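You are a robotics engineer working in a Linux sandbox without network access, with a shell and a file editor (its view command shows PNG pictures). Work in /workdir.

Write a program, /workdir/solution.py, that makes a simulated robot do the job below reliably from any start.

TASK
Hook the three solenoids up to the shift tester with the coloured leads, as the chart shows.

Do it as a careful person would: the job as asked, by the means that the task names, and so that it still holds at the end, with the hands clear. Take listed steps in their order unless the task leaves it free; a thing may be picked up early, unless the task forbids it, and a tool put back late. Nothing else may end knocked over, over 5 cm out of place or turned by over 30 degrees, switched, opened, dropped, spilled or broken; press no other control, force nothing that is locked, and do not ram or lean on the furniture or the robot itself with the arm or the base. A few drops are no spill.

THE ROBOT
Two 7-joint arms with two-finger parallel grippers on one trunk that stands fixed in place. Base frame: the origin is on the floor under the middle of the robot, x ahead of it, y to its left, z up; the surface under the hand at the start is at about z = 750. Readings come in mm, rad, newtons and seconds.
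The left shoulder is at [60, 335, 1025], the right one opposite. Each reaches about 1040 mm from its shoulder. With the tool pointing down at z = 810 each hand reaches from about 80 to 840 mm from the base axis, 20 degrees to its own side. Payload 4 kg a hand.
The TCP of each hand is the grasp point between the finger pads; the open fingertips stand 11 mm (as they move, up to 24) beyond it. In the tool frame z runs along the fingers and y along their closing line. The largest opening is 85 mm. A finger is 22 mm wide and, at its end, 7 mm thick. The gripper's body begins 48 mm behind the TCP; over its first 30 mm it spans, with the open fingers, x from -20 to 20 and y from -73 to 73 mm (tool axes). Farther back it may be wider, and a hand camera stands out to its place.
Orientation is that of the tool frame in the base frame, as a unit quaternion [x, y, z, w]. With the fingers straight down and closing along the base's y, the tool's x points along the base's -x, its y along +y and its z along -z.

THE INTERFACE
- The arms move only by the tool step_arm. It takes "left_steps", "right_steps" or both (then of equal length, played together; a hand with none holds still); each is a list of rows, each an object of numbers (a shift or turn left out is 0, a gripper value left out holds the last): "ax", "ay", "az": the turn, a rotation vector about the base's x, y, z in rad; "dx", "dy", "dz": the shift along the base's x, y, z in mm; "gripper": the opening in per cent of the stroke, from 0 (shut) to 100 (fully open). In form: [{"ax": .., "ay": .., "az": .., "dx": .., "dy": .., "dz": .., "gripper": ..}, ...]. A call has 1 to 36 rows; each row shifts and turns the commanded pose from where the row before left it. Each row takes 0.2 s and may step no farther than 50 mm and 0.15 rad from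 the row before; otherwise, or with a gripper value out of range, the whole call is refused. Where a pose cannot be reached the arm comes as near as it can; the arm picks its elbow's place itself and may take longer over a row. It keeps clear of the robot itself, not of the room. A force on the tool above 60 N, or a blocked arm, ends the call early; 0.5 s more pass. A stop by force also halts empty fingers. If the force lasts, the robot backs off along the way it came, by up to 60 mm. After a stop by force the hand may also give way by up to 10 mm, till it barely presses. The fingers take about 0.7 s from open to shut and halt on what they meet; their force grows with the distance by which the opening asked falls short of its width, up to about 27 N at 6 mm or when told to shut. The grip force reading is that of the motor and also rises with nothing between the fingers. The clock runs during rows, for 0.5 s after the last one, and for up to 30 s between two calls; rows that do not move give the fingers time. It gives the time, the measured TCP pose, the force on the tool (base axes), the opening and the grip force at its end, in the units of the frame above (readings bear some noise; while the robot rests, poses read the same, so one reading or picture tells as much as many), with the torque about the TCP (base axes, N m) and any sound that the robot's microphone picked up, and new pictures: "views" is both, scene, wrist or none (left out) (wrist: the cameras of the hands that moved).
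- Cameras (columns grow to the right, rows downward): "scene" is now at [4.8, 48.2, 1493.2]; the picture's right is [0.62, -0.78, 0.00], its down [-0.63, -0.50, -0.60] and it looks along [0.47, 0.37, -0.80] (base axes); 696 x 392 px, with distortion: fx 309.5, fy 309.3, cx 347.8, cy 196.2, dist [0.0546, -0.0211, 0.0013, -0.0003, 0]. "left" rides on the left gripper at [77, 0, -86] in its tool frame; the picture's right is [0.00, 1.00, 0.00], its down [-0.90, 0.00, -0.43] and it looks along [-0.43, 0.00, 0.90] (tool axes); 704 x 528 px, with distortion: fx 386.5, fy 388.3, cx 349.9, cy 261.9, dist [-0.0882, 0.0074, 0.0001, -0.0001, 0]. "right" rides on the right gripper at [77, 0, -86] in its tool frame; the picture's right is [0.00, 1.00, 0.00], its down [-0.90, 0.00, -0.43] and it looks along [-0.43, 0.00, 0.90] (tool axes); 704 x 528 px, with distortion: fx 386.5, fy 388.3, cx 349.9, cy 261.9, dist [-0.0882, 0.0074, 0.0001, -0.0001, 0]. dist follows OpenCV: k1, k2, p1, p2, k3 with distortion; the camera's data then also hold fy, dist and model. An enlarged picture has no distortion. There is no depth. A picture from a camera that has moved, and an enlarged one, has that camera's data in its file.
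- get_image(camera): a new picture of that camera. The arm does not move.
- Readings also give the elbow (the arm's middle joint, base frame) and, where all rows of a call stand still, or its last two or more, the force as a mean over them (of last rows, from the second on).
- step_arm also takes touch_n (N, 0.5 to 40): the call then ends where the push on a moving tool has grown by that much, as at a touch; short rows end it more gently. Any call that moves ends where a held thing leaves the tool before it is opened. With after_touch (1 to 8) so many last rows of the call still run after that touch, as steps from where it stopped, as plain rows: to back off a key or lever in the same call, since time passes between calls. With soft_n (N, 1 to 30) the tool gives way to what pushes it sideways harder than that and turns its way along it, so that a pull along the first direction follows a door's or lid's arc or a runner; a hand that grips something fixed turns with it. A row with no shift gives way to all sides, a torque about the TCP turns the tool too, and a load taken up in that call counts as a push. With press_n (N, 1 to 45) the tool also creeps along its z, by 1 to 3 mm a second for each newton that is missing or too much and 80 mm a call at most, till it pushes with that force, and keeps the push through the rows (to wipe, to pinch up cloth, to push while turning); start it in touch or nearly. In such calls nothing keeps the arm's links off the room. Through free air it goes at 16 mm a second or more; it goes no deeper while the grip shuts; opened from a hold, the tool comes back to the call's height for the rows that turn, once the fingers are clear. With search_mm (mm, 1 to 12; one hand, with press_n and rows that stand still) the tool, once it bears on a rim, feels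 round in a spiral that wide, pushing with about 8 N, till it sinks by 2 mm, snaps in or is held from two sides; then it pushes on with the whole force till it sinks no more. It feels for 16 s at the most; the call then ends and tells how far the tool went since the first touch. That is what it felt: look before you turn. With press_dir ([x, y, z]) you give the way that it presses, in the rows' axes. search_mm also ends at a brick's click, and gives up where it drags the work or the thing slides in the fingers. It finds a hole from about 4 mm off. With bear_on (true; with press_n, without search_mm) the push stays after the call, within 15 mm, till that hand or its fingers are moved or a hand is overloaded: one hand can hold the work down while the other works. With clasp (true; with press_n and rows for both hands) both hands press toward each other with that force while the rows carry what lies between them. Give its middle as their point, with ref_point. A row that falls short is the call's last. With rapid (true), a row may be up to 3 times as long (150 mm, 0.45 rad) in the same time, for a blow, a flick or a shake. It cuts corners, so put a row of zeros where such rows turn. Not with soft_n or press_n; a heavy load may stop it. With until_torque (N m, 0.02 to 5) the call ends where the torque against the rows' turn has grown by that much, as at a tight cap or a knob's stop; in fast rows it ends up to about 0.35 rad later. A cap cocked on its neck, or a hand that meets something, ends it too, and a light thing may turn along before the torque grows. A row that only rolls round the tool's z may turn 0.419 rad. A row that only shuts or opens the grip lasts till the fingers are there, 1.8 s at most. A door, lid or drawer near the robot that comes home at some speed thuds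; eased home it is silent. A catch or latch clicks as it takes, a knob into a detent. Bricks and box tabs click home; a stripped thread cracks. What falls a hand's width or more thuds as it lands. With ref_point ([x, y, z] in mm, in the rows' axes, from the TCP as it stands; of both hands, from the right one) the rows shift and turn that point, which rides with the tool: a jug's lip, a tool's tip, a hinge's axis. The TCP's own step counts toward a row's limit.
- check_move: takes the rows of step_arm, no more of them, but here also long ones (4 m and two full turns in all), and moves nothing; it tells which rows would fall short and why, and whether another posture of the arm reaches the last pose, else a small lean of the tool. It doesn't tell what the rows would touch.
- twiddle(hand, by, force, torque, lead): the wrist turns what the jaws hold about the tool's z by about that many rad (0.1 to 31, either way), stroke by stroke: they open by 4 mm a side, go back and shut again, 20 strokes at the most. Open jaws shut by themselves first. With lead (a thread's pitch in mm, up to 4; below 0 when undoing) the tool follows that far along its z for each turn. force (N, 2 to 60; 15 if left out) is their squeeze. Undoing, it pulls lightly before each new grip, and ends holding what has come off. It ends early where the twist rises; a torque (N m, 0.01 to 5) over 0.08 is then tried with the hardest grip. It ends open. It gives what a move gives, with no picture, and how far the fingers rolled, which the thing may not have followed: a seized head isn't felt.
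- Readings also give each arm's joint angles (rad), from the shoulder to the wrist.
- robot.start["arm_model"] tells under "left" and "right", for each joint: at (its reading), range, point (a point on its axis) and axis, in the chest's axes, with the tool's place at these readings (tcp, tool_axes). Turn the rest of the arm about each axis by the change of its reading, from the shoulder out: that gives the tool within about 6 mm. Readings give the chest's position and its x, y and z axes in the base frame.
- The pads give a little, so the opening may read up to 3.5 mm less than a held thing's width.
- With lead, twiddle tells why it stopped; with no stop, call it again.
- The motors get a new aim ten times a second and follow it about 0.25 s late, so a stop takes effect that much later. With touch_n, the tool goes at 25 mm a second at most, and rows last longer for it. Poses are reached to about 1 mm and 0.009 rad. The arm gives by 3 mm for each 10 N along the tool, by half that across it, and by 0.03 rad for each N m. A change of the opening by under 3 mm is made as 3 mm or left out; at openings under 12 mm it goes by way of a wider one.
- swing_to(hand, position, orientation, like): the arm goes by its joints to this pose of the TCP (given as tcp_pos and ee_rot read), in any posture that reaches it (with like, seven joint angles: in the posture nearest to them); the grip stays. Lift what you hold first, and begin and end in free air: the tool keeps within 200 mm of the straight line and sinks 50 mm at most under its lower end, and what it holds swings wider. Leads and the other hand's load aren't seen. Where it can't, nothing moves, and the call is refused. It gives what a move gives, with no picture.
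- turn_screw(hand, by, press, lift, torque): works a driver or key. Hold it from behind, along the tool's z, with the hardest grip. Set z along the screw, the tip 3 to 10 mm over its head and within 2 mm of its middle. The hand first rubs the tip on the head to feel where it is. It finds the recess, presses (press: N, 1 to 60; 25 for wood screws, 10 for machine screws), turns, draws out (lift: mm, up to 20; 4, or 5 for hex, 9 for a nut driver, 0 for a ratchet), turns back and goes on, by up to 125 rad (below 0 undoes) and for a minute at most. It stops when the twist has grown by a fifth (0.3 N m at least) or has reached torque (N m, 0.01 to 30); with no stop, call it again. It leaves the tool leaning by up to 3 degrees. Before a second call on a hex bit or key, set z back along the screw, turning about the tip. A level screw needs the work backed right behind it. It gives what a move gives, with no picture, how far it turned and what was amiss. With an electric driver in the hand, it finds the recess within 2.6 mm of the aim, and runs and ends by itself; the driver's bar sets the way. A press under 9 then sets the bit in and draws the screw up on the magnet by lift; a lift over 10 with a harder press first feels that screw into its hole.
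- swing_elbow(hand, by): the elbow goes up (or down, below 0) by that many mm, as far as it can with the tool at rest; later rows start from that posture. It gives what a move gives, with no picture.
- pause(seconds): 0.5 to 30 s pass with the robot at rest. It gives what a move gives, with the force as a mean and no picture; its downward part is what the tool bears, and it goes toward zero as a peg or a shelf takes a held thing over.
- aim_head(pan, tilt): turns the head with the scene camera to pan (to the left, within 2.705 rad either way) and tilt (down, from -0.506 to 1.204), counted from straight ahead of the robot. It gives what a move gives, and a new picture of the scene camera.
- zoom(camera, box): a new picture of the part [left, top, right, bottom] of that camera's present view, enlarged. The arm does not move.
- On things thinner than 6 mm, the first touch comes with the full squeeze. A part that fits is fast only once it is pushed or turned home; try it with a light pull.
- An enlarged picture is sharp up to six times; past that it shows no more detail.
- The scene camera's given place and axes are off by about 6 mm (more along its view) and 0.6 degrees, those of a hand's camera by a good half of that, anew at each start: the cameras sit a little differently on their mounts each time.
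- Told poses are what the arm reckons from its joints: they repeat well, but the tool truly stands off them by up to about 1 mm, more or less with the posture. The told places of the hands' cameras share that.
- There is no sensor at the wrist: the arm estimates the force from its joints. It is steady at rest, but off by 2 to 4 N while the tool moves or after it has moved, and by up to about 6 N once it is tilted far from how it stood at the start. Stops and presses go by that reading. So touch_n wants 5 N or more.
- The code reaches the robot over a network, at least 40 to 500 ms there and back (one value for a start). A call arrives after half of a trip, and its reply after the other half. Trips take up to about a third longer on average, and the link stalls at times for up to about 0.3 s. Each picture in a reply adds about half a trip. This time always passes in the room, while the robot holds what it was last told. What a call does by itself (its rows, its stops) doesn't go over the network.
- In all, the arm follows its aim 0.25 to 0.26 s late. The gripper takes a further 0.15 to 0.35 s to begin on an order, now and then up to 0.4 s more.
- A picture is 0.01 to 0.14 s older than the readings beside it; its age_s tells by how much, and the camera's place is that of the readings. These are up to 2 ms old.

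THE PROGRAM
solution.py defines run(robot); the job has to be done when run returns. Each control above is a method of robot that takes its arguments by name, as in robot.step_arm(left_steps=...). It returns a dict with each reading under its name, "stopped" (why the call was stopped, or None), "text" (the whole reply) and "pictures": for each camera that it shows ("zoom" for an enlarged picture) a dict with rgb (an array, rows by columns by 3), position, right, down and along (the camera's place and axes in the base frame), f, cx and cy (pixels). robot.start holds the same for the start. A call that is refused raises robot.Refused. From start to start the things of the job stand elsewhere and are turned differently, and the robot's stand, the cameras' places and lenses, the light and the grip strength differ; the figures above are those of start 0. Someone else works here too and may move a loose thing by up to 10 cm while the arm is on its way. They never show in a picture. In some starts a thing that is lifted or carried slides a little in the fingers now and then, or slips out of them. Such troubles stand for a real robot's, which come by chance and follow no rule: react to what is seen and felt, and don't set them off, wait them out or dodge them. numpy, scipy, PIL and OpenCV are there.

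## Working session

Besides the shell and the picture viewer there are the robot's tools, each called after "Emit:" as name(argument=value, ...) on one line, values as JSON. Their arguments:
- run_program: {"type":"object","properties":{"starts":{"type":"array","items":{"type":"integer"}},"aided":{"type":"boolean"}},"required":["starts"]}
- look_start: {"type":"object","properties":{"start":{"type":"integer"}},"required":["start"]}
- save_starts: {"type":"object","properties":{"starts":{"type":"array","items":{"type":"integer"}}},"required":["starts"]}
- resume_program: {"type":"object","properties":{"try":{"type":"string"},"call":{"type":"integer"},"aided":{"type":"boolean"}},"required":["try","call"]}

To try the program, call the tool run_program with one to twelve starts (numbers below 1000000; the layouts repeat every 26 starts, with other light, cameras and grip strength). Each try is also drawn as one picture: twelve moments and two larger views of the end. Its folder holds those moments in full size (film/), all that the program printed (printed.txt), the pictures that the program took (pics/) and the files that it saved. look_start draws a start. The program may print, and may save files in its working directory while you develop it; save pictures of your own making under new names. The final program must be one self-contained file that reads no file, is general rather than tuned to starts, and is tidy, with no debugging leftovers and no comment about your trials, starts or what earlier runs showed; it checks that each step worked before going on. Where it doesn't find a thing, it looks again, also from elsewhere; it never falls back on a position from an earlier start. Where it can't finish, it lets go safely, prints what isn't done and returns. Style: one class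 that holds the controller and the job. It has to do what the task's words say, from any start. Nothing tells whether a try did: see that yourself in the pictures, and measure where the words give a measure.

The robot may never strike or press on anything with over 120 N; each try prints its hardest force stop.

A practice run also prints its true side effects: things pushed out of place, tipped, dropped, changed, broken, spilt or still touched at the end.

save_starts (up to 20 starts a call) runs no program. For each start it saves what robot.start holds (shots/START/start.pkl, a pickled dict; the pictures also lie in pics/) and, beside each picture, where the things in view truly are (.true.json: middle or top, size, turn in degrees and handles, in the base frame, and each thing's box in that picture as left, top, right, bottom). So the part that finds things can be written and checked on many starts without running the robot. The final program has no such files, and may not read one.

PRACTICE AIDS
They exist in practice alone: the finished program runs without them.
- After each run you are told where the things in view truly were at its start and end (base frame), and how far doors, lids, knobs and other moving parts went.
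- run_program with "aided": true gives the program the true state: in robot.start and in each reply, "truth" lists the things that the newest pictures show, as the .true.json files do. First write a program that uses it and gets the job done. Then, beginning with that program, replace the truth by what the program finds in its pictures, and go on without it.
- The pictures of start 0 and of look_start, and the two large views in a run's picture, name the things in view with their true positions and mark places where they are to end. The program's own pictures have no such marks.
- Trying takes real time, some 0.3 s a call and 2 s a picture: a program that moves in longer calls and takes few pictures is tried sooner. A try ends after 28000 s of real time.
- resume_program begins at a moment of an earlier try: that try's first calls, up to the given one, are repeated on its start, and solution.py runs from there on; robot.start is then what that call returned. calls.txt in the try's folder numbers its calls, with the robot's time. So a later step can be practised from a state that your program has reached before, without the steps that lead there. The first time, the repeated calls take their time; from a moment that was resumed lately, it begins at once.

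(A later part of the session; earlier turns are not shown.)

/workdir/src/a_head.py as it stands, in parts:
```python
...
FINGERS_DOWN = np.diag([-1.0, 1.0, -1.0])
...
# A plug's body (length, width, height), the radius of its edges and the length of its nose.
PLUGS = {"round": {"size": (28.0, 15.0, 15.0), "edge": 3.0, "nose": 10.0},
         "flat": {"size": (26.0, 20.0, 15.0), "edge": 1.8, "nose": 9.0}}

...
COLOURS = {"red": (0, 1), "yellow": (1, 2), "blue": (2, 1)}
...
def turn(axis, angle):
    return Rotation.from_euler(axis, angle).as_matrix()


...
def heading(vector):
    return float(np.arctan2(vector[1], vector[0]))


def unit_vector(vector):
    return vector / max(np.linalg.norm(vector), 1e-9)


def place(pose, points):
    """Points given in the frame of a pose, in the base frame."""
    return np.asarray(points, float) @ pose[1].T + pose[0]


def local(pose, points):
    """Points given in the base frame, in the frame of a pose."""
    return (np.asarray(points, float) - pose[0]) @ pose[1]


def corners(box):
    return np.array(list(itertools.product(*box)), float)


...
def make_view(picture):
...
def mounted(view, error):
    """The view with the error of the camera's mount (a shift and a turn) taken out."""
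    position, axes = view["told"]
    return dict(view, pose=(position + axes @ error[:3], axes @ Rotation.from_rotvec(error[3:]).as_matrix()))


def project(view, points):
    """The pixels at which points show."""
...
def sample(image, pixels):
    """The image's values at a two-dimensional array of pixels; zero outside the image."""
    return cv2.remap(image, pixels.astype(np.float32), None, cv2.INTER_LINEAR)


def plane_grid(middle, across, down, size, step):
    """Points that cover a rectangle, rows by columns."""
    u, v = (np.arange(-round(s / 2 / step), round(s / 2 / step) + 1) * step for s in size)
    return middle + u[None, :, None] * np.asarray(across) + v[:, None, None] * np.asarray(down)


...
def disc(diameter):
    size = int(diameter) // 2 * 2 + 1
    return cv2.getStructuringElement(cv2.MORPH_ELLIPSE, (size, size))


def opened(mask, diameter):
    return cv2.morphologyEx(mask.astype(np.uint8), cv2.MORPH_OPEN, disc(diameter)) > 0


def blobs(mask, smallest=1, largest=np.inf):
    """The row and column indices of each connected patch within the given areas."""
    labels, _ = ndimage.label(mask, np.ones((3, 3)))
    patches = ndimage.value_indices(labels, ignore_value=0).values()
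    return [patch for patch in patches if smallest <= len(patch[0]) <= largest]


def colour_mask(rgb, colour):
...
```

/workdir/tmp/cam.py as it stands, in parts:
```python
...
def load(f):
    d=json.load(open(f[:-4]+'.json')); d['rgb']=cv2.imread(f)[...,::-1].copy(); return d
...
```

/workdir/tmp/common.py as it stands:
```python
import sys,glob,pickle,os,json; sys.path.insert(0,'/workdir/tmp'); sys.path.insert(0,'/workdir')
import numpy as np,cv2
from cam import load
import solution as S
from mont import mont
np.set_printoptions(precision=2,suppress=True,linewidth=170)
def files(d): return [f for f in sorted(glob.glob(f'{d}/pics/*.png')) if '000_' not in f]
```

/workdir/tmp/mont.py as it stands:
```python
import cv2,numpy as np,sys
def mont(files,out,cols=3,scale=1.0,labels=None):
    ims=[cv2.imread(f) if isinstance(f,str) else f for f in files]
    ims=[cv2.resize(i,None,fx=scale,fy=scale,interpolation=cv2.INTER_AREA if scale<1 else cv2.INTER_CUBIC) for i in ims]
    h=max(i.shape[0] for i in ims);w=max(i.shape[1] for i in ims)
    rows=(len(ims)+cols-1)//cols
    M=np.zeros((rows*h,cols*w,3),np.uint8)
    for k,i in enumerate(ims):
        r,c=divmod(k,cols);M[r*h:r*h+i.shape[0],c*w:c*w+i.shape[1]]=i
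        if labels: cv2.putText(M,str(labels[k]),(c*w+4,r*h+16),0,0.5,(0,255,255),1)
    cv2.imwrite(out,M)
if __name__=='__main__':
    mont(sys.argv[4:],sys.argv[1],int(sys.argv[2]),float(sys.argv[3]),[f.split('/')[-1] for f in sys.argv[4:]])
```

View /workdir/tmp/v.png

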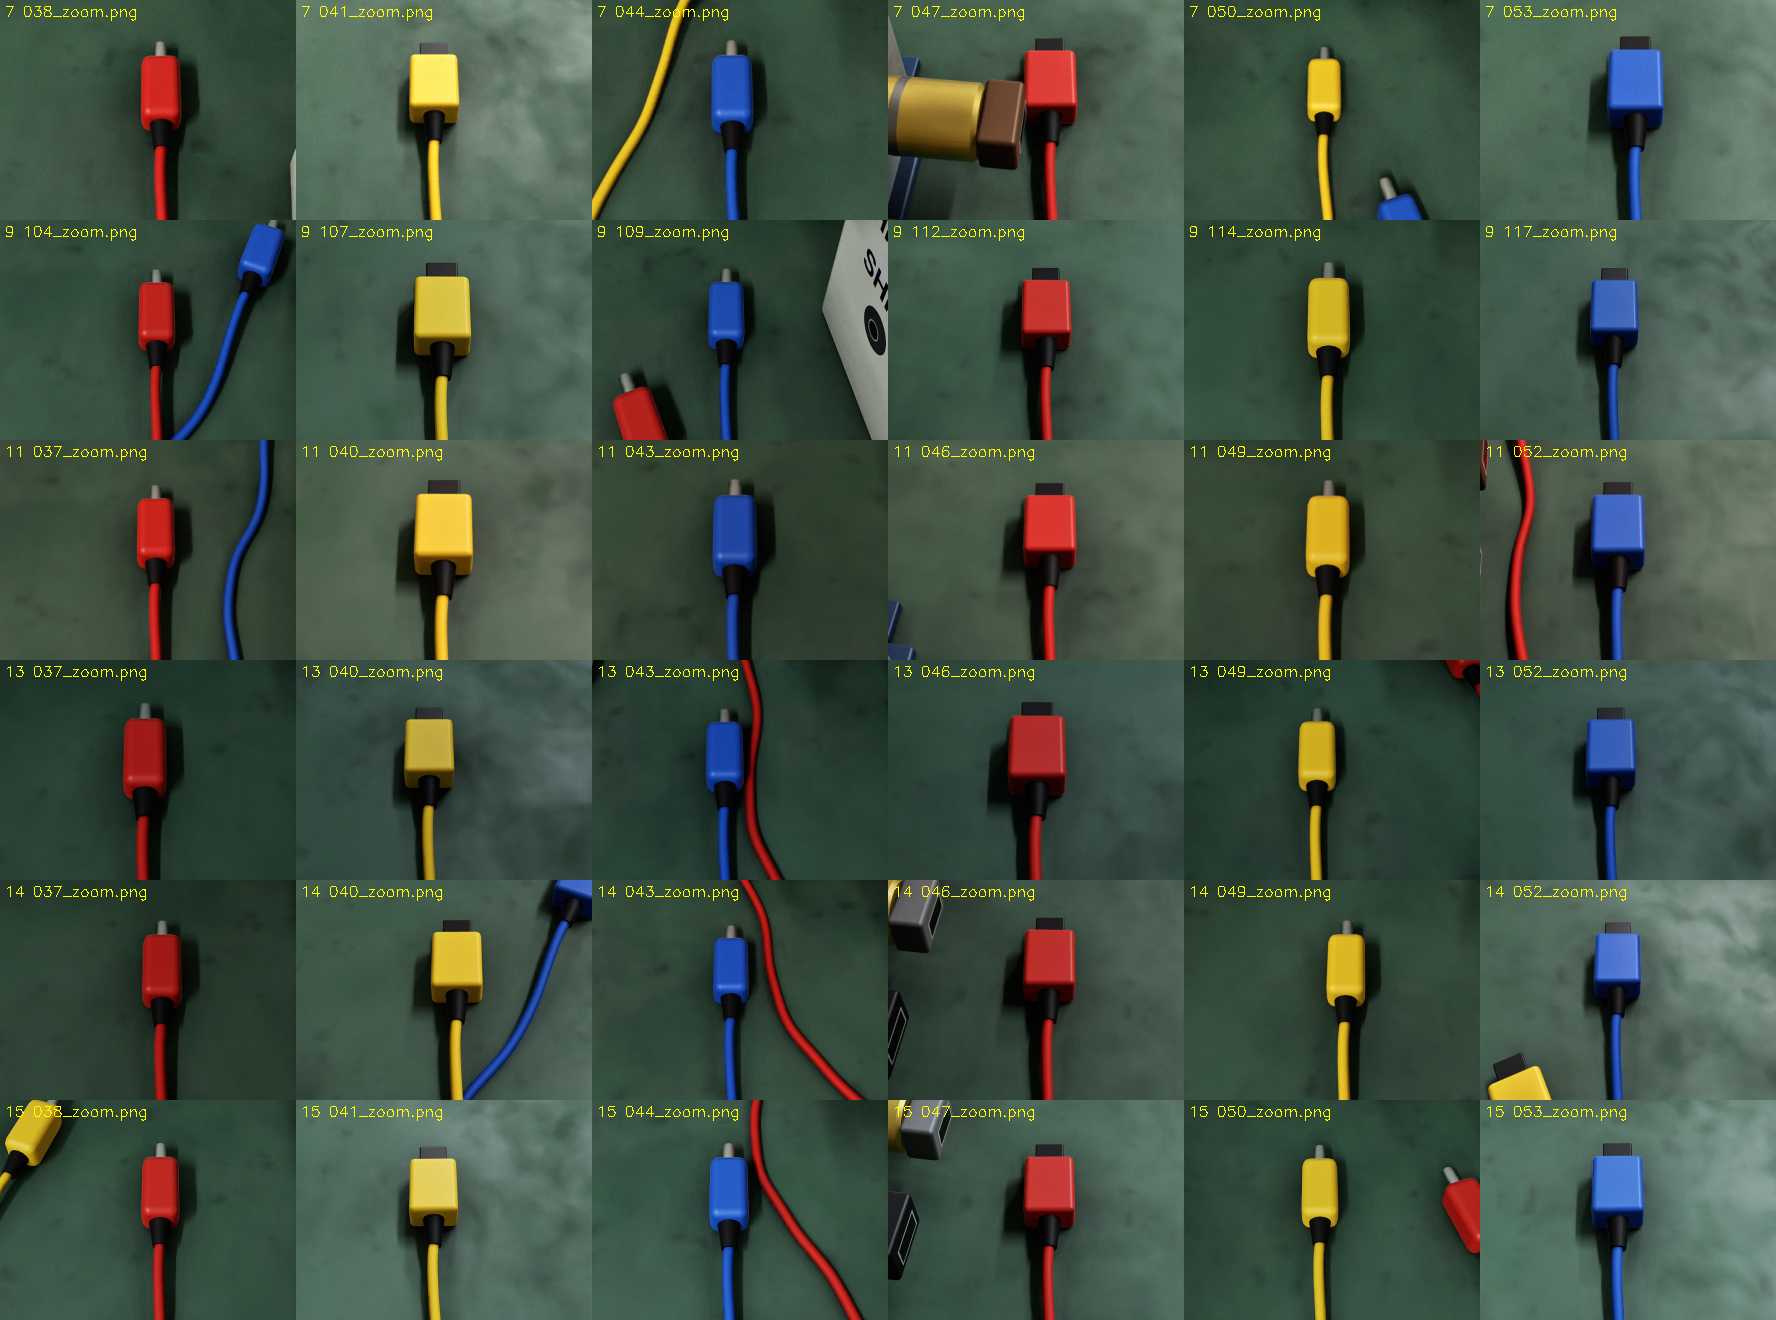

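View /workdir/tmp/v1.png

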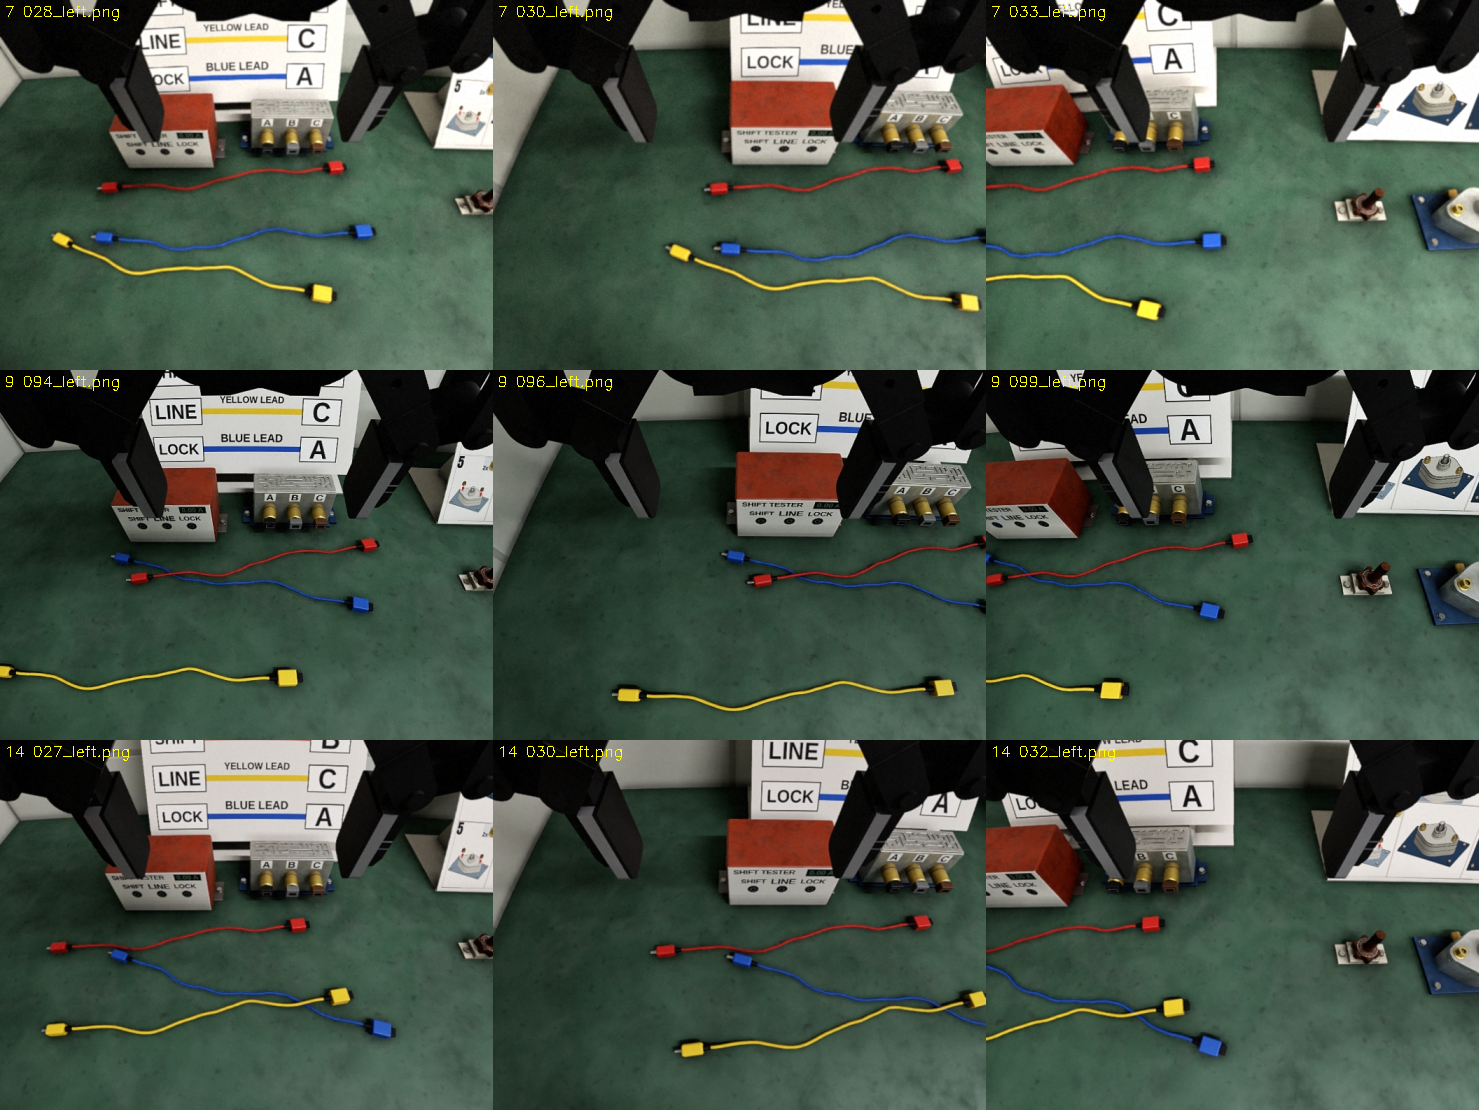

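```bash
cd /workdir; cat > src/c_leads.py <<'E'


# ---------------------------------------------------------------- the leads

def thick_parts(mask, step):
    """The parts of a mask that are too thick for a cable."""
    filled = cv2.morphologyEx(mask.astype(np.uint8), cv2.MORPH_CLOSE, disc(1.5 / step))
    return cv2.distanceTransform(filled, cv2.DIST_L2, 5) * step > 4.2


def tangents(view, colour, near):
    """The planes through the camera that graze the plug's body near a point, as normals and offsets."""
    step = 0.15
    camera, axes = view["pose"]
    ray = unit_vector(near - camera)
    across = unit_vector(np.cross(axes[:, 1], ray))
    down = np.cross(ray, across)
    grid = plane_grid(near, across, down, (76, 76), step)
    mask = colour_mask(sample(view["rgb"], project(view, grid)), colour)
    cores = blobs(thick_parts(mask, step))
    if not cores:
        return None
    away = np.ones(mask.shape, np.uint8)
    away[min(cores, key=lambda core: np.linalg.norm(grid[core].mean(axis=0) - near))] = 0
    body = opened(mask, 0.8 / step) & (cv2.distanceTransform(away, cv2.DIST_L2, 5) * step < 8)
    angles = np.arange(48) * np.pi / 24
    ways = np.outer(np.cos(angles), across) + np.outer(np.sin(angles), down)
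    reach = ((grid[body & ~ndimage.binary_erosion(body)] - near) @ ways.T).max(axis=0) + step / 2
    normals = ways - np.outer(reach / np.linalg.norm(near - camera), ray)
    normals /= np.linalg.norm(normals, axis=1, keepdims=True)
    return normals, normals @ camera


def fit_body(planes, kind, first, spread):
    """The pose near a first guess in which a plug's body just grazes the planes, and its misfit.

    The spread tells how far each shift and turn, in the plug's own axes, may go from the guess.
    """
    normals, offsets = planes
    edge = PLUGS[kind]["edge"]
    inner = np.array(PLUGS[kind]["size"]) / 2 - edge

    def pose(values):
        return place(first, values[:3]), first[1] @ Rotation.from_rotvec(values[3:]).as_matrix()

    def gaps(values):
        position, axes = pose(values)
        return normals @ position + np.abs(normals @ axes) @ inner + edge - offsets

    best = least_squares(lambda v: np.r_[gaps(v) / 0.4, v / spread], np.zeros(6), x_scale=spread, loss="soft_l1").x
    return pose(best), float(np.abs(gaps(best)).mean())
E
cat src/a_head.py src/c_leads.py src/d_job.py > solution.py
cat > tmp/t2.py <<'E'
from common import *
import re,time
from scipy.optimize import least_squares
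from scipy.spatial.transform import Rotation as Rot
C=pickle.load(open('tmp/cal11.pkl','rb'))
D={'round':[],'flat':[]}
for s in (7,9,11,13,14,15):
    fs=[f for f in files(f'runs/011_start{s}') if 'zoom' in f][-6:]
    L=[l for l in open(f'runs/011_start{s}/printed.txt') if re.match('(red|yellow|blue) ',l)]
    m,u=C[s]; bench=(u['round'][0][2]+u['flat'][0][2])/2-48
    for f,l in zip(fs,L):
        col,kind=l.split()[:2]; kind=kind[:5].strip('-'); c=np.array(re.search(r'\[(.*?)\]',l)[1].split(),float); yaw=float(l.split(']')[1].split()[0])
        v=S.mounted(S.make_view(load(f)),m); t=time.time()
        pl=S.tangents(v,col,c)
        first=(np.r_[c[:2],bench+7.5],S.turn('z',yaw))
        out=[]
        for k in S.PLUGS:
            p,e=S.fit_body(pl,k,first,np.array([20,20,.01,.001,.001,.5])); out.append(round(e,2))
            if k==kind: p0=p
        p,e=S.fit_body(pl,kind,first,np.array([20,20,5,.001,.1,.5]))
        print(s,col,kind,out,S.local(first,p0[0]),round(S.heading(p0[1][:,0])-yaw,3),'| free',S.local(first,p[0]),round(p[1][2,0],3),round(e,2),round(time.time()-t,2))
        D[kind].append((pl,p0))
for kind in D:
    def f(x):
        r=[]
        for i,((n,o),p) in enumerate(D[kind]):
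            d=x[4+3*i:7+3*i]; pos=p[0]+[d[0],d[1],0]; ax=S.turn('z',d[2])@p[1]
            r.append(n@pos+np.abs(n@ax)@(np.r_[x[:2],15]/2-x[3])+x[3]-o)
        return np.concatenate(r)
    r=least_squares(f,np.r_[S.PLUGS[kind]['size'],2,np.zeros(3*len(D[kind]))],loss='soft_l1',f_scale=.2); print(kind,r.x[:4],np.abs(r.fun).mean())
E
python3 tmp/t2.py
```

```text
7 red round [0.15, 1.78] [-0.43 -0.38 -0.  ] 0.002 | free [-0.42 -0.38  0.09] -0.075 0.07 0.2
7 yellow flat [1.87, 0.2] [ 2.8  -0.62  0.  ] -0.021 | free [ 1.18 -0.58  2.51] 0.017 0.08 0.17
7 blue round [0.17, 1.81] [-0.1   0.09 -0.  ] 0.01 | free [ 0.13  0.09 -0.26] -0.078 0.06 0.15
7 red flat [1.61, 0.14] [ 3.88 -0.95 -0.  ] 0.011 | free [ 4.65 -0.96 -1.18] 0.002 0.1 0.15
7 yellow round [0.13, 1.59] [-0.32 -0.45  0.  ] -0.003 | free [-2.24 -0.44  3.19] -0.064 0.08 0.15
7 blue flat [1.68, 0.06] [ 3.05 -0.68 -0.  ] -0.005 | free [ 3.09 -0.68 -0.07] -0.003 0.06 0.14
9 red round [0.19, 1.83] [ 0.47 -0.25 -0.  ] -0.003 | free [ 1.07 -0.28 -0.89] -0.081 0.06 0.14
9 yellow flat [1.73, 0.06] [ 1.55 -1.17  0.  ] -0.014 | free [ 1.   -1.14  0.94] -0.029 0.04 0.15
9 blue round [0.19, 1.83] [ 0.37  0.5  -0.  ] -0.009 | free [ 1.22  0.48 -1.33] -0.066 0.05 0.17
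9 red flat [1.7, 0.06] [ 1.08 -0.78 -0.  ] -0.007 | free [ 1.12 -0.78 -0.  ] -0.03 0.05 0.16
9 yellow round [0.14, 1.79] [ 0.58  0.78 -0.  ] -0.012 | free [ 0.89  0.78 -0.43] -0.066 0.05 0.14
9 blue flat [1.68, 0.06] [ 1.23 -0.77 -0.  ] -0.016 | free [ 1.5  -0.78 -0.44] -0.003 0.05 0.15
11 red round [0.09, 1.69] [ 1.27  0.65 -0.  ] 0.0 | free [0.41 0.65 1.47] -0.066 0.07 0.15
11 yellow flat [1.87, 0.2] [ 1.   -0.22  0.  ] -0.019 | free [-0.8  -0.23  2.95] -0.029 0.07 0.13
11 blue round [0.17, 1.83] [ 0.98  0.87 -0.  ] 0.004 | free [ 1.87  0.88 -1.36] -0.048 0.05 0.12
11 red flat [1.76, 0.09] [ 1.24 -0.13  0.  ] -0.005 | free [ 0.42 -0.13  1.37] -0.038 0.08 0.12
11 yellow round [0.12, 1.59] [0.37 0.57 0.  ] -0.005 | free [-1.5   0.54  3.15] -0.068 0.07 0.11
11 blue flat [1.67, 0.06] [ 1.22 -0.18 -0.  ] -0.004 | free [ 1.35 -0.18 -0.2 ] -0.001 0.05 0.19
13 red round [0.15, 1.8] [ 0.78  1.48 -0.  ] -0.001 | free [ 1.29  1.48 -0.75] -0.056 0.06 0.18
13 yellow flat [1.79, 0.12] [ 0.35 -0.7   0.  ] -0.006 | free [-0.57 -0.7   1.51] -0.006 0.04 0.14
13 blue round [0.14, 1.78] [ 0.33  1.18 -0.  ] -0.002 | free [ 0.65  1.19 -0.45] -0.054 0.06 0.14
13 red flat [1.66, 0.07] [ 0.53 -0.95 -0.  ] -0.008 | free [ 0.67 -0.95 -0.2 ] -0.017 0.07 0.16
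13 yellow round [0.09, 1.69] [ 0.62  0.88 -0.  ] 0.001 | free [-0.48  0.86  1.87] -0.084 0.06 0.16
13 blue flat [1.73, 0.07] [ 1.4  -0.09  0.  ] 0.002 | free [ 0.94 -0.1   0.75] -0.01 0.06 0.16
14 red round [0.15, 1.79] [-0.35 -0.99 -0.  ] -0.001 | free [-0.14 -0.99 -0.25] -0.067 0.06 0.15
14 yellow flat [1.85, 0.15] [3.01 0.12 0.  ] 0.001 | free [1.48 0.09 2.53] -0.052 0.06 0.27
14 blue round [0.16, 1.82] [ 0.05 -0.52 -0.  ] -0.004 | free [ 0.62 -0.52 -0.82] -0.058 0.05 0.15
14 red flat [1.68, 0.06] [ 2.73  0.64 -0.  ] -0.01 | free [2.66 0.63 0.15] -0.019 0.06 0.23
14 yellow round [0.09, 1.68] [-0.16 -1.11 -0.  ] -0.01 | free [-1.08 -1.13  1.62] -0.078 0.07 0.15
14 blue flat [1.68, 0.07] [ 1.93 -0.14 -0.  ] -0.013 | free [ 2.12 -0.13 -0.29] -0.007 0.06 0.13
15 red round [0.19, 1.84] [ 0.08  0.34 -0.  ] 0.003 | free [ 0.93  0.34 -1.31] -0.066 0.05 0.16
15 yellow flat [1.79, 0.1] [ 1.35 -0.22  0.  ] -0.001 | free [ 0.54 -0.21  1.4 ] -0.018 0.04 0.14
15 blue round [0.18, 1.84] [-0.07  0.13 -0.  ] 0.008 | free [ 0.81  0.14 -1.39] -0.056 0.06 0.17
15 red flat [1.7, 0.05] [ 1.58 -0.55  0.  ] -0.007 | free [ 1.48 -0.55  0.2 ] -0.018 0.04 0.18
15 yellow round [0.13, 1.76] [ 0.07  0.33 -0.  ] 0.003 | free [ 0.24  0.33 -0.2 ] -0.057 0.07 0.17
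15 blue flat [1.69, 0.05] [ 1.6  -0.04  0.  ] 0.017 | free [ 1.47 -0.05  0.23] -0.011 0.05 0.16
round [28.32 15.32 16.76  3.55] 0.08920046813393939
flat [  26.89   20.35 -562.95    2.4 ] 0.07855341528612261
```

```bash
cd /workdir; cat >> tmp/common.py <<'E'
def draw_body(view,pose,kind,im=None,col=(255,255,255)):
    from scipy.spatial import ConvexHull
    e=S.PLUGS[kind]['edge']; h=np.array(S.PLUGS[kind]['size'])/2-e
    g=np.random.default_rng(0).normal(size=(600,3)); g/=np.linalg.norm(g,axis=1,keepdims=True)
    P=(S.corners([(-a,a) for a in h])[:,None]+e*g).reshape(-1,3)
    px=S.project(view,S.place(pose,P)); hull=px[ConvexHull(px).vertices]
    if im is None: im=view['rgb'][...,::-1].copy()
    cv2.polylines(im,[np.round(hull*16).astype(np.int32)],True,col,1,cv2.LINE_AA,4)
    return im
E
cat > tmp/t3.py <<'E'
from common import *
ims=[]
s=9; C=pickle.load(open('tmp/cal11.pkl','rb')); m,u=C[s]
fs=[f for f in files(f'runs/011_start{s}') if 'zoom' in f][-6:]
for f,col,kind,c,yaw in ((fs[0],'red','round',(625,588,757),1.76),(fs[4],'yellow','round',(459,767,757),1.59),(fs[5],'blue','flat',(577,218,757),-1.78)):
    v=S.mounted(S.make_view(load(f)),m); c=np.array(c,float); pl=S.tangents(v,col,c)
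    p,e=S.fit_body(pl,kind,(c,S.turn('z',yaw)),np.array([20,20,.01,.001,.001,.5]))
    v2=dict(v,rgb=cv2.resize(v['rgb'],None,fx=3,fy=3,interpolation=cv2.INTER_CUBIC),f=v['f']*3,c=v['c']*3+1)
    im=draw_body(v2,p,kind); x,y=S.project(v2,p[0]).astype(int); ims.append(im[y-400:y+400,x-250:x+250][::-1,::-1].copy())
for f,col,kind,c,yaw in (('runs/004_start0/pics/010_left.png','red','round',(538,720,757),1.78),):
    pass
mont(ims,'tmp/v.png',3,1)
E
python3 tmp/t3.py
```

```text
(no output)
```

View /workdir/tmp/v.png

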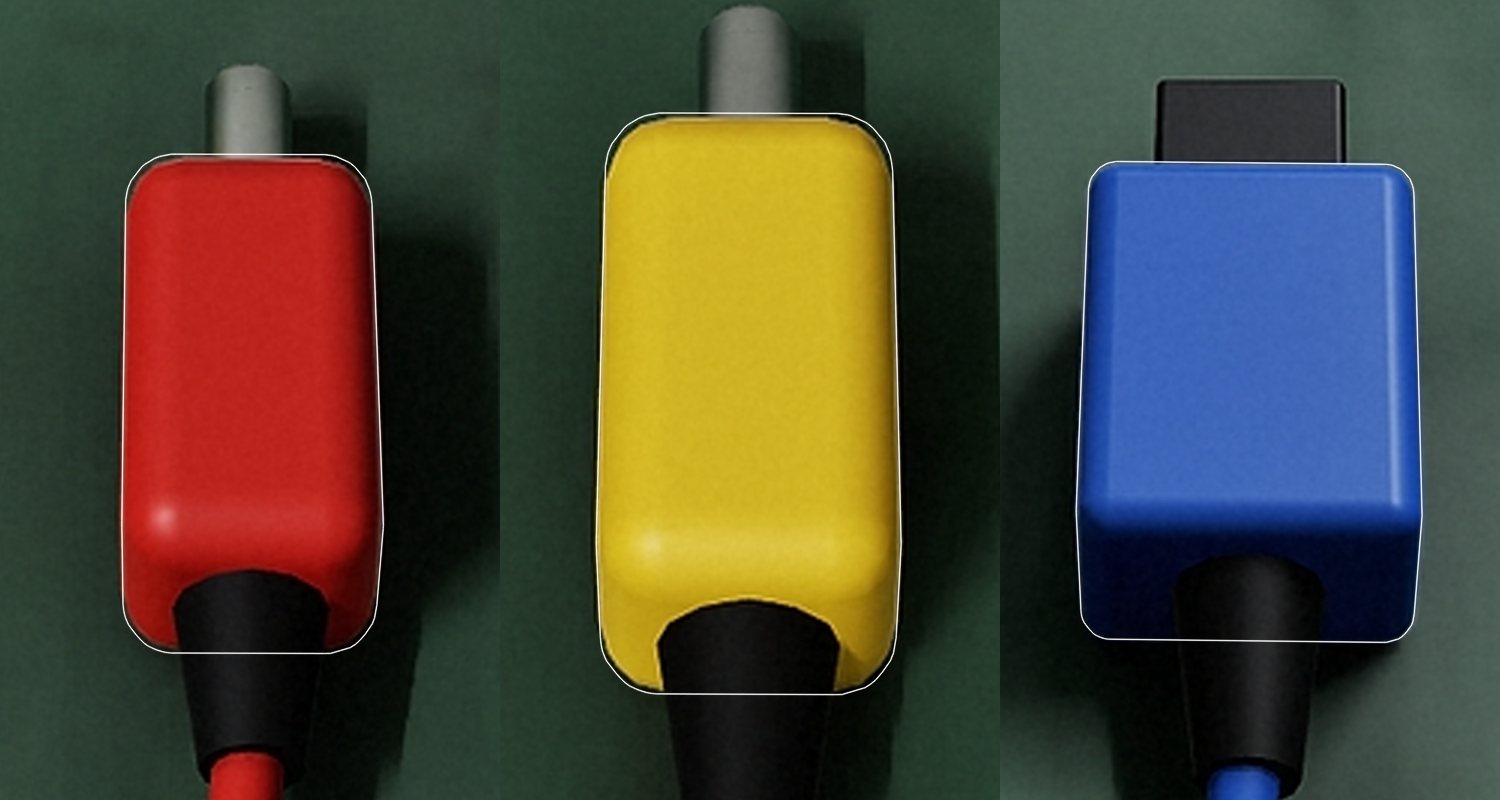

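```bash
cd /workdir; cat > tmp/t4.py <<'E'
exec(open('/workdir/tmp/t2.py').read().split('for kind in D:')[0].replace('        print(s,col','        0 and print(s,col').replace('D[kind].append((pl,p0))','D[kind].append((pl,p0,list(S.COLOURS).index(col)))'))
for kind in D:
    def f(x):
        r=[]
        for i,((n,o),p,ci) in enumerate(D[kind]):
            d=x[5+3*i:8+3*i]; pos=p[0]+[d[0],d[1],0]; ax=S.turn('z',d[2])@p[1]
            r.append(n@pos+np.abs(n@ax)@(np.r_[x[0],S.PLUGS[kind]['size'][1:]]/2-x[1])+x[1]+x[2+ci]-o)
        return np.concatenate(r)
    r=least_squares(f,np.r_[27,2,0,0,0,np.zeros(3*len(D[kind]))],loss='soft_l1',f_scale=.2); print(kind,r.x[:5],np.abs(r.fun).mean())
S.PLUGS['round']['edge']=3.6;S.PLUGS['flat']['edge']=2.
ims=[]
for f,kind in (('runs/005_start0/pics/020_zoom.png','round'),('runs/005_start0/pics/024_zoom.png','round'),('runs/005_start0/pics/026_zoom.png','round'),('runs/007_start0/pics/049_zoom.png','flat'),('runs/007_start0/pics/066_zoom.png','flat'),('runs/007_start0/pics/086_zoom.png','flat')):
    v=S.make_view(load(f)); cam,ax=v['pose']
    Rc=np.array([[0,1,0],[-.9009,0,-.4341],[-.4341,0,.9009]]).T; R=ax@Rc.T; tcp=cam-R@[77,0,-86]
    Rp=R@S.FINGERS_DOWN.T@S.turn('y',.26); first=(tcp+2*Rp[:,0]+20*R[:,2],Rp)
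    pl=S.tangents(v,'blue',first[0])
    p,e=S.fit_body(pl,kind,first,np.array([8,5,8,.01,.2,.02]))
    p1,e1=S.fit_body(pl,kind,first,np.array([8,5,8,.01,.001,.02]))
    print(f[-12:],S.local(first,p[0]),round((first[1].T@p[1])[2,0],3),round(e,3),'|',S.local(first,p1[0]),round(e1,3))
    im=draw_body(v,p,kind); mk=S.colour_mask(v['rgb'],'blue'); im[mk&~S.ndimage.binary_erosion(mk)]=(0,0,255); ims.append(im[::-1,::-1][30:500,150:550].copy())
mont(ims,'tmp/v.png',3,1.3)
E
python3 tmp/t4.py
```

```text
round [27.8   3.38  0.13  0.25  0.1 ] 0.07389117504523461
flat [26.31  2.22  0.12  0.26  0.13] 0.05894800071554654
020_zoom.png [-9.1   1.01 12.86] -0.372 0.27 | [ 7.64  1.14 -0.27] 0.727
024_zoom.png [-2.18  1.54  8.88] -0.13 0.501 | [2.09 1.55 5.69] 0.537
026_zoom.png [-2.92  0.94  7.91] -0.292 0.214 | [ 9.36  1.06 -1.83] 0.544
049_zoom.png [-0.52  0.43  5.73] -0.234 0.204 | [ 7.14  0.55 -0.58] 0.49
066_zoom.png [-6.85  0.63  7.18] -0.176 0.201 | [-1.9   0.66  2.89] 0.353
086_zoom.png [-6.98  0.41  7.12] -0.241 0.218 | [0.11 0.47 1.03] 0.462
```

View /workdir/tmp/v.png

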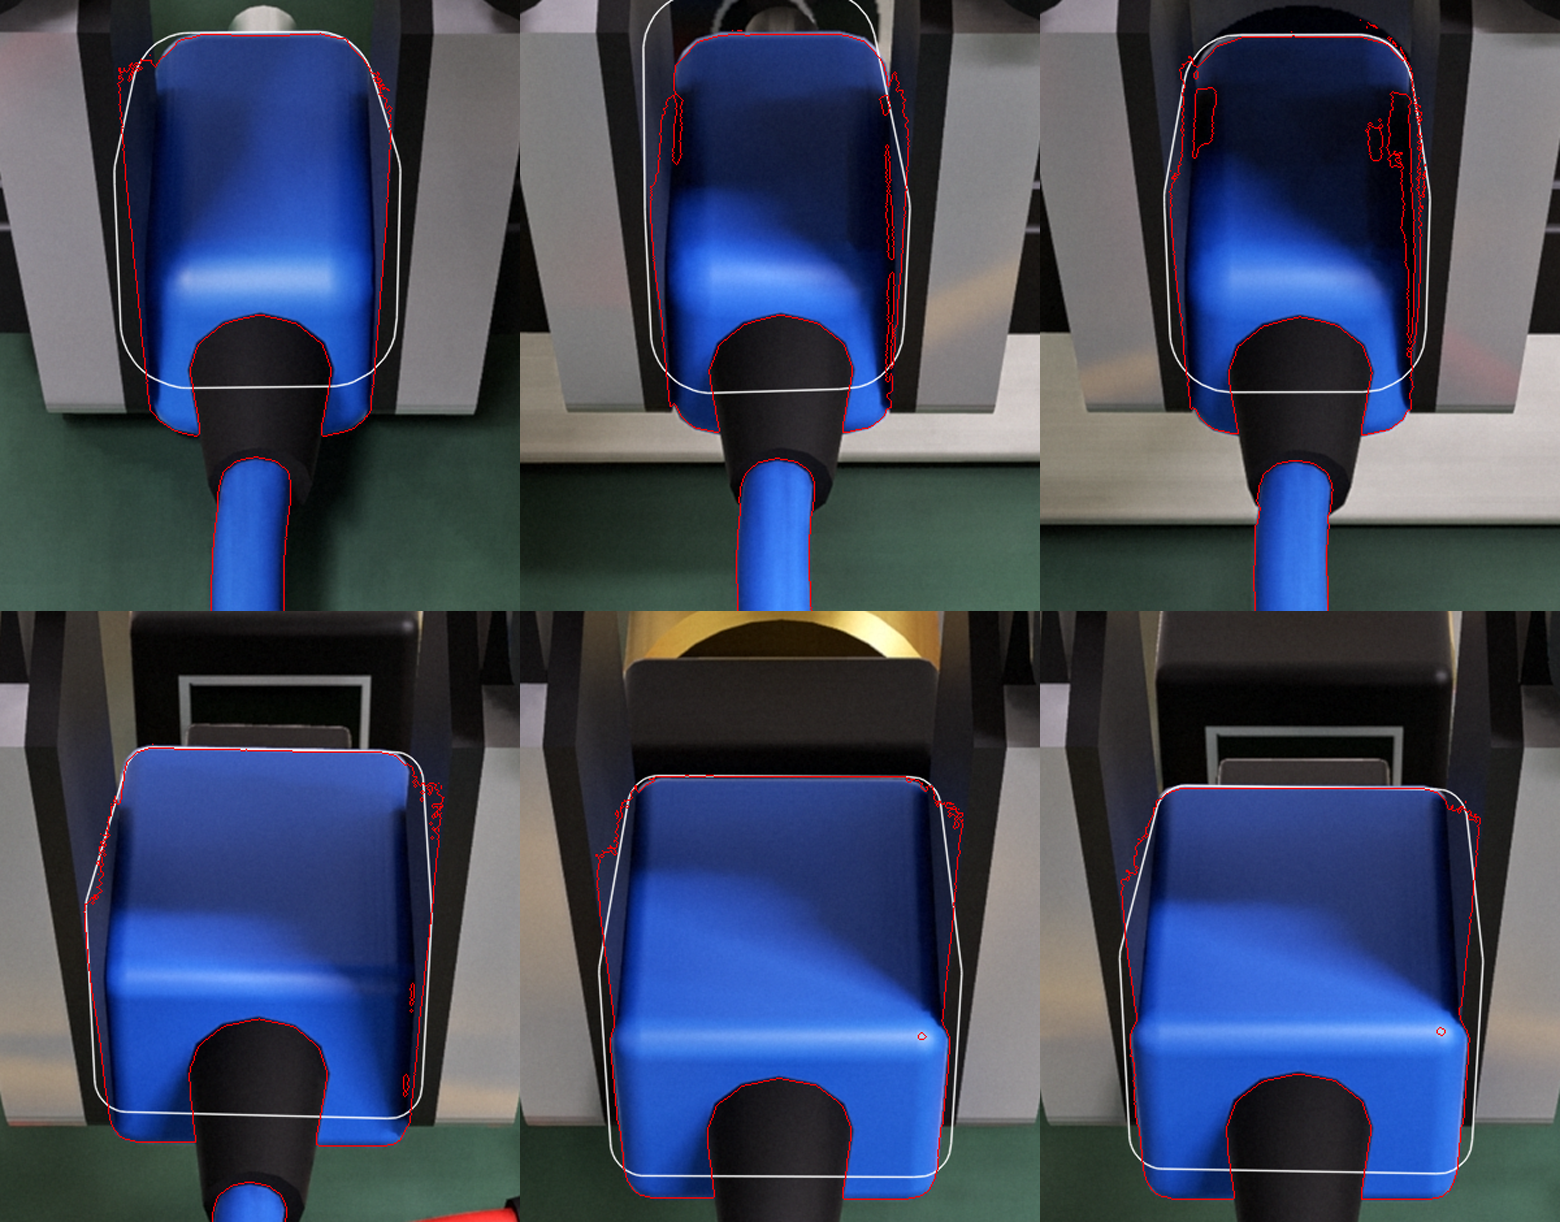

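```bash
cd /workdir; cat > src/c_leads.py <<'E'


# ---------------------------------------------------------------- the plugs

def thick_parts(mask, step):
    """The parts of a mask that are too thick for a cable."""
    filled = cv2.morphologyEx(mask.astype(np.uint8), cv2.MORPH_CLOSE, disc(1.5 / step))
    return cv2.distanceTransform(filled, cv2.DIST_L2, 5) * step > 4.0


def grazing_planes(camera, grid, mask):
    """The unit normals of planes through the camera that graze a patch of a grid from all sides."""
    middle = grid[len(grid) // 2, len(grid) // 2]
    step = np.linalg.norm(grid[0, 1] - grid[0, 0])
    angles = np.arange(48) * np.pi / 24
    ways = (np.outer(np.cos(angles), grid[0, 1] - grid[0, 0]) + np.outer(np.sin(angles), grid[1, 0] - grid[0, 0])) / step
    reach = ((grid[mask & ~ndimage.binary_erosion(mask)] - middle) @ ways.T).max(axis=0) + step / 4
    normals = ways - np.outer(reach, middle - camera) / np.sum((middle - camera) ** 2)
    return normals / np.linalg.norm(normals, axis=1, keepdims=True)


def outlines(view, colour, near):
    """The planes that graze the plug's body near a point, and those that graze the notch in its outline.

    Seen from behind, that notch is the black strain relief.
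    """
    camera, axes = view["pose"]
    step = np.linalg.norm(near - camera) / 1300
    across = unit_vector(np.cross(axes[:, 1], near - camera))
    grid = plane_grid(near, across, unit_vector(np.cross(near - camera, across)), (70, 70), step)
    rgb = sample(view["rgb"], project(view, grid))
    mask = colour_mask(rgb, colour)
    cores = blobs(thick_parts(mask, step))
    if not cores:
        return None, None
    away = np.ones(mask.shape, np.uint8)
    away[min(cores, key=lambda core: np.linalg.norm(grid[core].mean(axis=0) - near))] = 0
    strong, weak = (cv2.GaussianBlur(rgb[..., k].astype(np.float32), (0, 0), 0.7) for k in COLOURS[colour])
    crisp = strong - weak > 0.5 * cv2.dilate(strong - weak, disc(7))
    body = opened(mask & crisp, 0.6 / step) & (cv2.distanceTransform(away, cv2.DIST_L2, 5) * step < 10)
    parts = [part for part in blobs(body) if not away[part].all()]
    if not parts:
        return None, None
    body = np.zeros_like(body)
    body[tuple(np.concatenate(parts, axis=1))] = True
    hull = cv2.fillConvexPoly(np.zeros_like(away), cv2.convexHull(np.argwhere(body)[:, ::-1].astype(np.int32)), 1)
    notch = opened((hull > 0) & ~body, 1.5 / step)
    gaps = blobs(notch, 8 / step ** 2)
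    if gaps:
        notch[:] = False
        notch[min(gaps, key=lambda gap: gap[0].mean())] = True
    return grazing_planes(camera, grid, body), grazing_planes(camera, grid, notch) if gaps else None


def fit_plug(camera, body, relief, kind, first, spread):
    """The pose near a first guess in which a plug just grazes the given planes, and its misfit.

    The spread tells how far each shift and turn, in the plug's own axes, may go from the guess.
    """
    half, edge = np.array(PLUGS[kind]["size"]) / 2, PLUGS[kind]["edge"]

    def pose(values):
        return place(first, values[:3]), first[1] @ Rotation.from_rotvec(values[3:]).as_matrix()

    def gaps(values):
        position, axes = pose(values)
        box = body @ (position - camera) + np.abs(body @ axes) @ (half - edge) + edge
        ring = relief @ (position - half[0] * axes[:, 0] - camera) + RELIEF_RADIUS * np.linalg.norm(relief @ axes[:, 1:], axis=1)
        return np.r_[box, ring]

    best = least_squares(lambda v: np.r_[gaps(v) / 0.2, v / spread], np.zeros(6), x_scale=spread, loss="soft_l1").x
    return pose(best), float(np.abs(gaps(best)).mean())
E
sed -i 's/"edge": 3.0/"edge": 3.5/; s/"edge": 1.8/"edge": 2.0/; s/^# Each lead.s colour/RELIEF_RADIUS = 4.0\n\n&/' src/a_head.py
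cat src/a_head.py src/c_leads.py src/d_job.py > solution.py
cat > tmp/t4.py <<'E'
from common import *
import re,time
from scipy.optimize import least_squares
C=pickle.load(open('tmp/cal11.pkl','rb'))
D={'round':[],'flat':[]}
for s in (7,9,11,13,14,15):
    fs=[f for f in files(f'runs/011_start{s}') if 'zoom' in f][-6:]
    L=[l for l in open(f'runs/011_start{s}/printed.txt') if re.match('(red|yellow|blue) ',l)]
    m,u=C[s]; bench=(u['round'][0][2]+u['flat'][0][2])/2-48
    for f,l in zip(fs,L):
        col,kind=l.split()[:2]; kind=kind[:5].strip('-'); c=np.array(re.search(r'\[(.*?)\]',l)[1].split(),float); yaw=float(l.split(']')[1].split()[0])
        v=S.mounted(S.make_view(load(f)),m); cam=v['pose'][0]
        b,r=S.outlines(v,col,c)
        first=(np.r_[c[:2],bench+7.5],S.turn('z',yaw))
        p,e=S.fit_plug(cam,b,np.zeros((0,3)),kind,first,np.array([20,20,.01,.001,.001,.5]))
        r=np.zeros((0,3)) if r is None else r[r@p[1][:,0]>.35]
        D[kind].append((cam,b,r,p,list(S.COLOURS).index(col)))
for kind in D:
    def f(x,show=False):
        R=[]
        for i,(cam,n,r,p,ci) in enumerate(D[kind]):
            d=x[6+3*i:9+3*i]; pos=p[0]+[d[0],d[1],0]; ax=S.turn('z',d[2])@p[1]
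            R.append(n@(pos-cam)+np.abs(n@ax)@(np.r_[x[0],S.PLUGS[kind]['size'][1:]]/2-x[1])+x[1]+x[2+ci])
            R.append(r@(pos-x[0]/2*ax[:,0]-cam)+x[5]*np.linalg.norm(r@ax[:,1:],axis=1)-x[2+ci])
            if show and i<3: print(R[-1]); print(R[-2][::2])
        return np.concatenate(R)
    r=least_squares(f,np.r_[27,2,0,0,0,4,np.zeros(3*len(D[kind]))],loss='soft_l1',f_scale=.1); print(kind,r.x[:6],np.abs(r.fun).mean()); f(r.x,True)
ims=[]
for f,kind in (('runs/005_start0/pics/020_zoom.png','round'),('runs/005_start0/pics/024_zoom.png','round'),('runs/005_start0/pics/026_zoom.png','round'),('runs/007_start0/pics/049_zoom.png','flat'),('runs/007_start0/pics/066_zoom.png','flat'),('runs/007_start0/pics/086_zoom.png','flat')):
    v=S.make_view(load(f)); cam,ax=v['pose']
    Rc=np.array([[0,1,0],[-.9009,0,-.4341],[-.4341,0,.9009]]).T; R=ax@Rc.T; tcp=cam-R@[77,0,-86]
    Rp=R@S.FINGERS_DOWN.T@S.turn('y',.26); first=(tcp+2*Rp[:,0]+20*R[:,2],Rp)
    b,r=S.outlines(v,'blue',first[0]); b=b[np.abs(b@Rp[:,1])<.3]; r=r[r@(Rp[:,0]+Rp[:,2])>.4]
    p,e=S.fit_plug(cam,b,r,kind,first,np.array([8,5,8,.01,.2,.01]))
    p1,e1=S.fit_plug(cam,b,r,kind,first,np.array([8,5,8,.01,.001,.01]))
    print(f[-12:],S.local(first,p[0]),round((first[1].T@p[1])[2,0],3),round(e,3),'|',S.local(first,p1[0]),round(e1,3))
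    im=draw_body(v,p,kind); ims.append(im[::-1,::-1][30:500,150:550].copy())
mont(ims,'tmp/v.png',6,.8)
E
python3 tmp/t4.py
```

```text
round [28.01  3.48 -0.1  -0.06 -0.12  4.23] 0.04809476749554907
[-0.    0.01  0.05  0.02  0.05  0.02 -0.03 -0.04  0.07 -0.01  0.03  0.04  0.06  0.07  0.13  0.05 -0.01]
[-0.03  0.06  0.04  0.03 -0.03  0.01 -0.    0.   -0.09  0.02  0.15  0.1  -0.06 -0.06  0.01 -0.01 -0.02  0.03  0.25  0.09  0.02  0.01  0.   -0.  ]
[ 0.07  0.08  0.11  0.08  0.05  0.01  0.   -0.02  0.08  0.    0.05  0.07  0.07  0.03  0.04  0.02  0.03]
[ 0.02  0.07 -0.    0.05 -0.04 -0.02 -0.05 -0.03 -0.09  0.03  0.1   0.03  0.15  0.03 -0.01  0.05 -0.06  0.06  0.09  0.09 -0.01  0.08 -0.03  0.01]
[ 0.05  0.07  0.13  0.08  0.07  0.04  0.02  0.   -0.05  0.    0.01  0.04  0.07  0.07  0.12  0.07  0.05]
[-0.02  0.02 -0.01 -0.06 -0.15 -0.01 -0.02 -0.03 -0.12  0.    0.01 -0.01  0.03 -0.02 -0.02  0.04 -0.09  0.01  0.16  0.   -0.04  0.03 -0.02 -0.04]
flat [26.22  2.04 -0.09 -0.01 -0.07  4.37] 0.049772792011737094
[ 0.13  0.16  0.18  0.13  0.12  0.09  0.04  0.04  0.02 -0.   -0.05  0.    0.04  0.02  0.05  0.01 -0.  ]
[-0.07  0.03 -0.   -0.08 -0.09 -0.04 -0.08 -0.15 -0.11 -0.11 -0.03  0.   -0.03 -0.03  0.04  0.04  0.03 -0.03  0.01 -0.03 -0.08 -0.11 -0.06 -0.09]
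[-0.05 -0.01  0.05  0.02  0.04  0.04  0.05  0.07  0.05  0.04  0.05  0.11  0.12  0.12  0.12  0.12  0.15]
[ 0.2   0.06 -0.02  0.02 -0.03 -0.02 -0.06 -0.04 -0.09  0.    0.01  0.02  0.07 -0.01  0.05  0.15  0.12  0.04  0.02 -0.09 -0.07  0.09  0.09  0.22]
[ 0.04  0.07  0.08  0.06  0.09  0.07  0.03  0.04  0.12 -0.01 -0.02 -0.01  0.02  0.02  0.07  0.06  0.08]
[-0.01  0.08  0.01  0.08 -0.02  0.02 -0.01 -0.03 -0.04 -0.05  0.    0.07  0.   -0.03  0.06  0.19  0.16  0.12 -0.13  0.01 -0.01  0.06 -0.03 -0.02]
020_zoom.png [ 7.71  0.79 -1.56] 0.017 0.101 | [ 6.51  0.77 -0.74] 0.135
024_zoom.png [ 7.74  0.84 -1.63] 0.015 0.111 | [ 6.67  0.8  -0.9 ] 0.134
026_zoom.png [ 8.19  0.88 -2.13] 0.016 0.113 | [ 6.97  0.85 -1.3 ] 0.141
049_zoom.png [3.75 0.83 1.1 ] -0.019 0.075 | [4.89 0.84 0.37] 0.111
066_zoom.png [-2.35  0.76  2.4 ] 0.028 0.065 | [-3.92  0.78  3.48] 0.14
086_zoom.png [-2.15  0.8   1.88] -0.016 0.077 | [-1.34  0.81  1.33] 0.111
```

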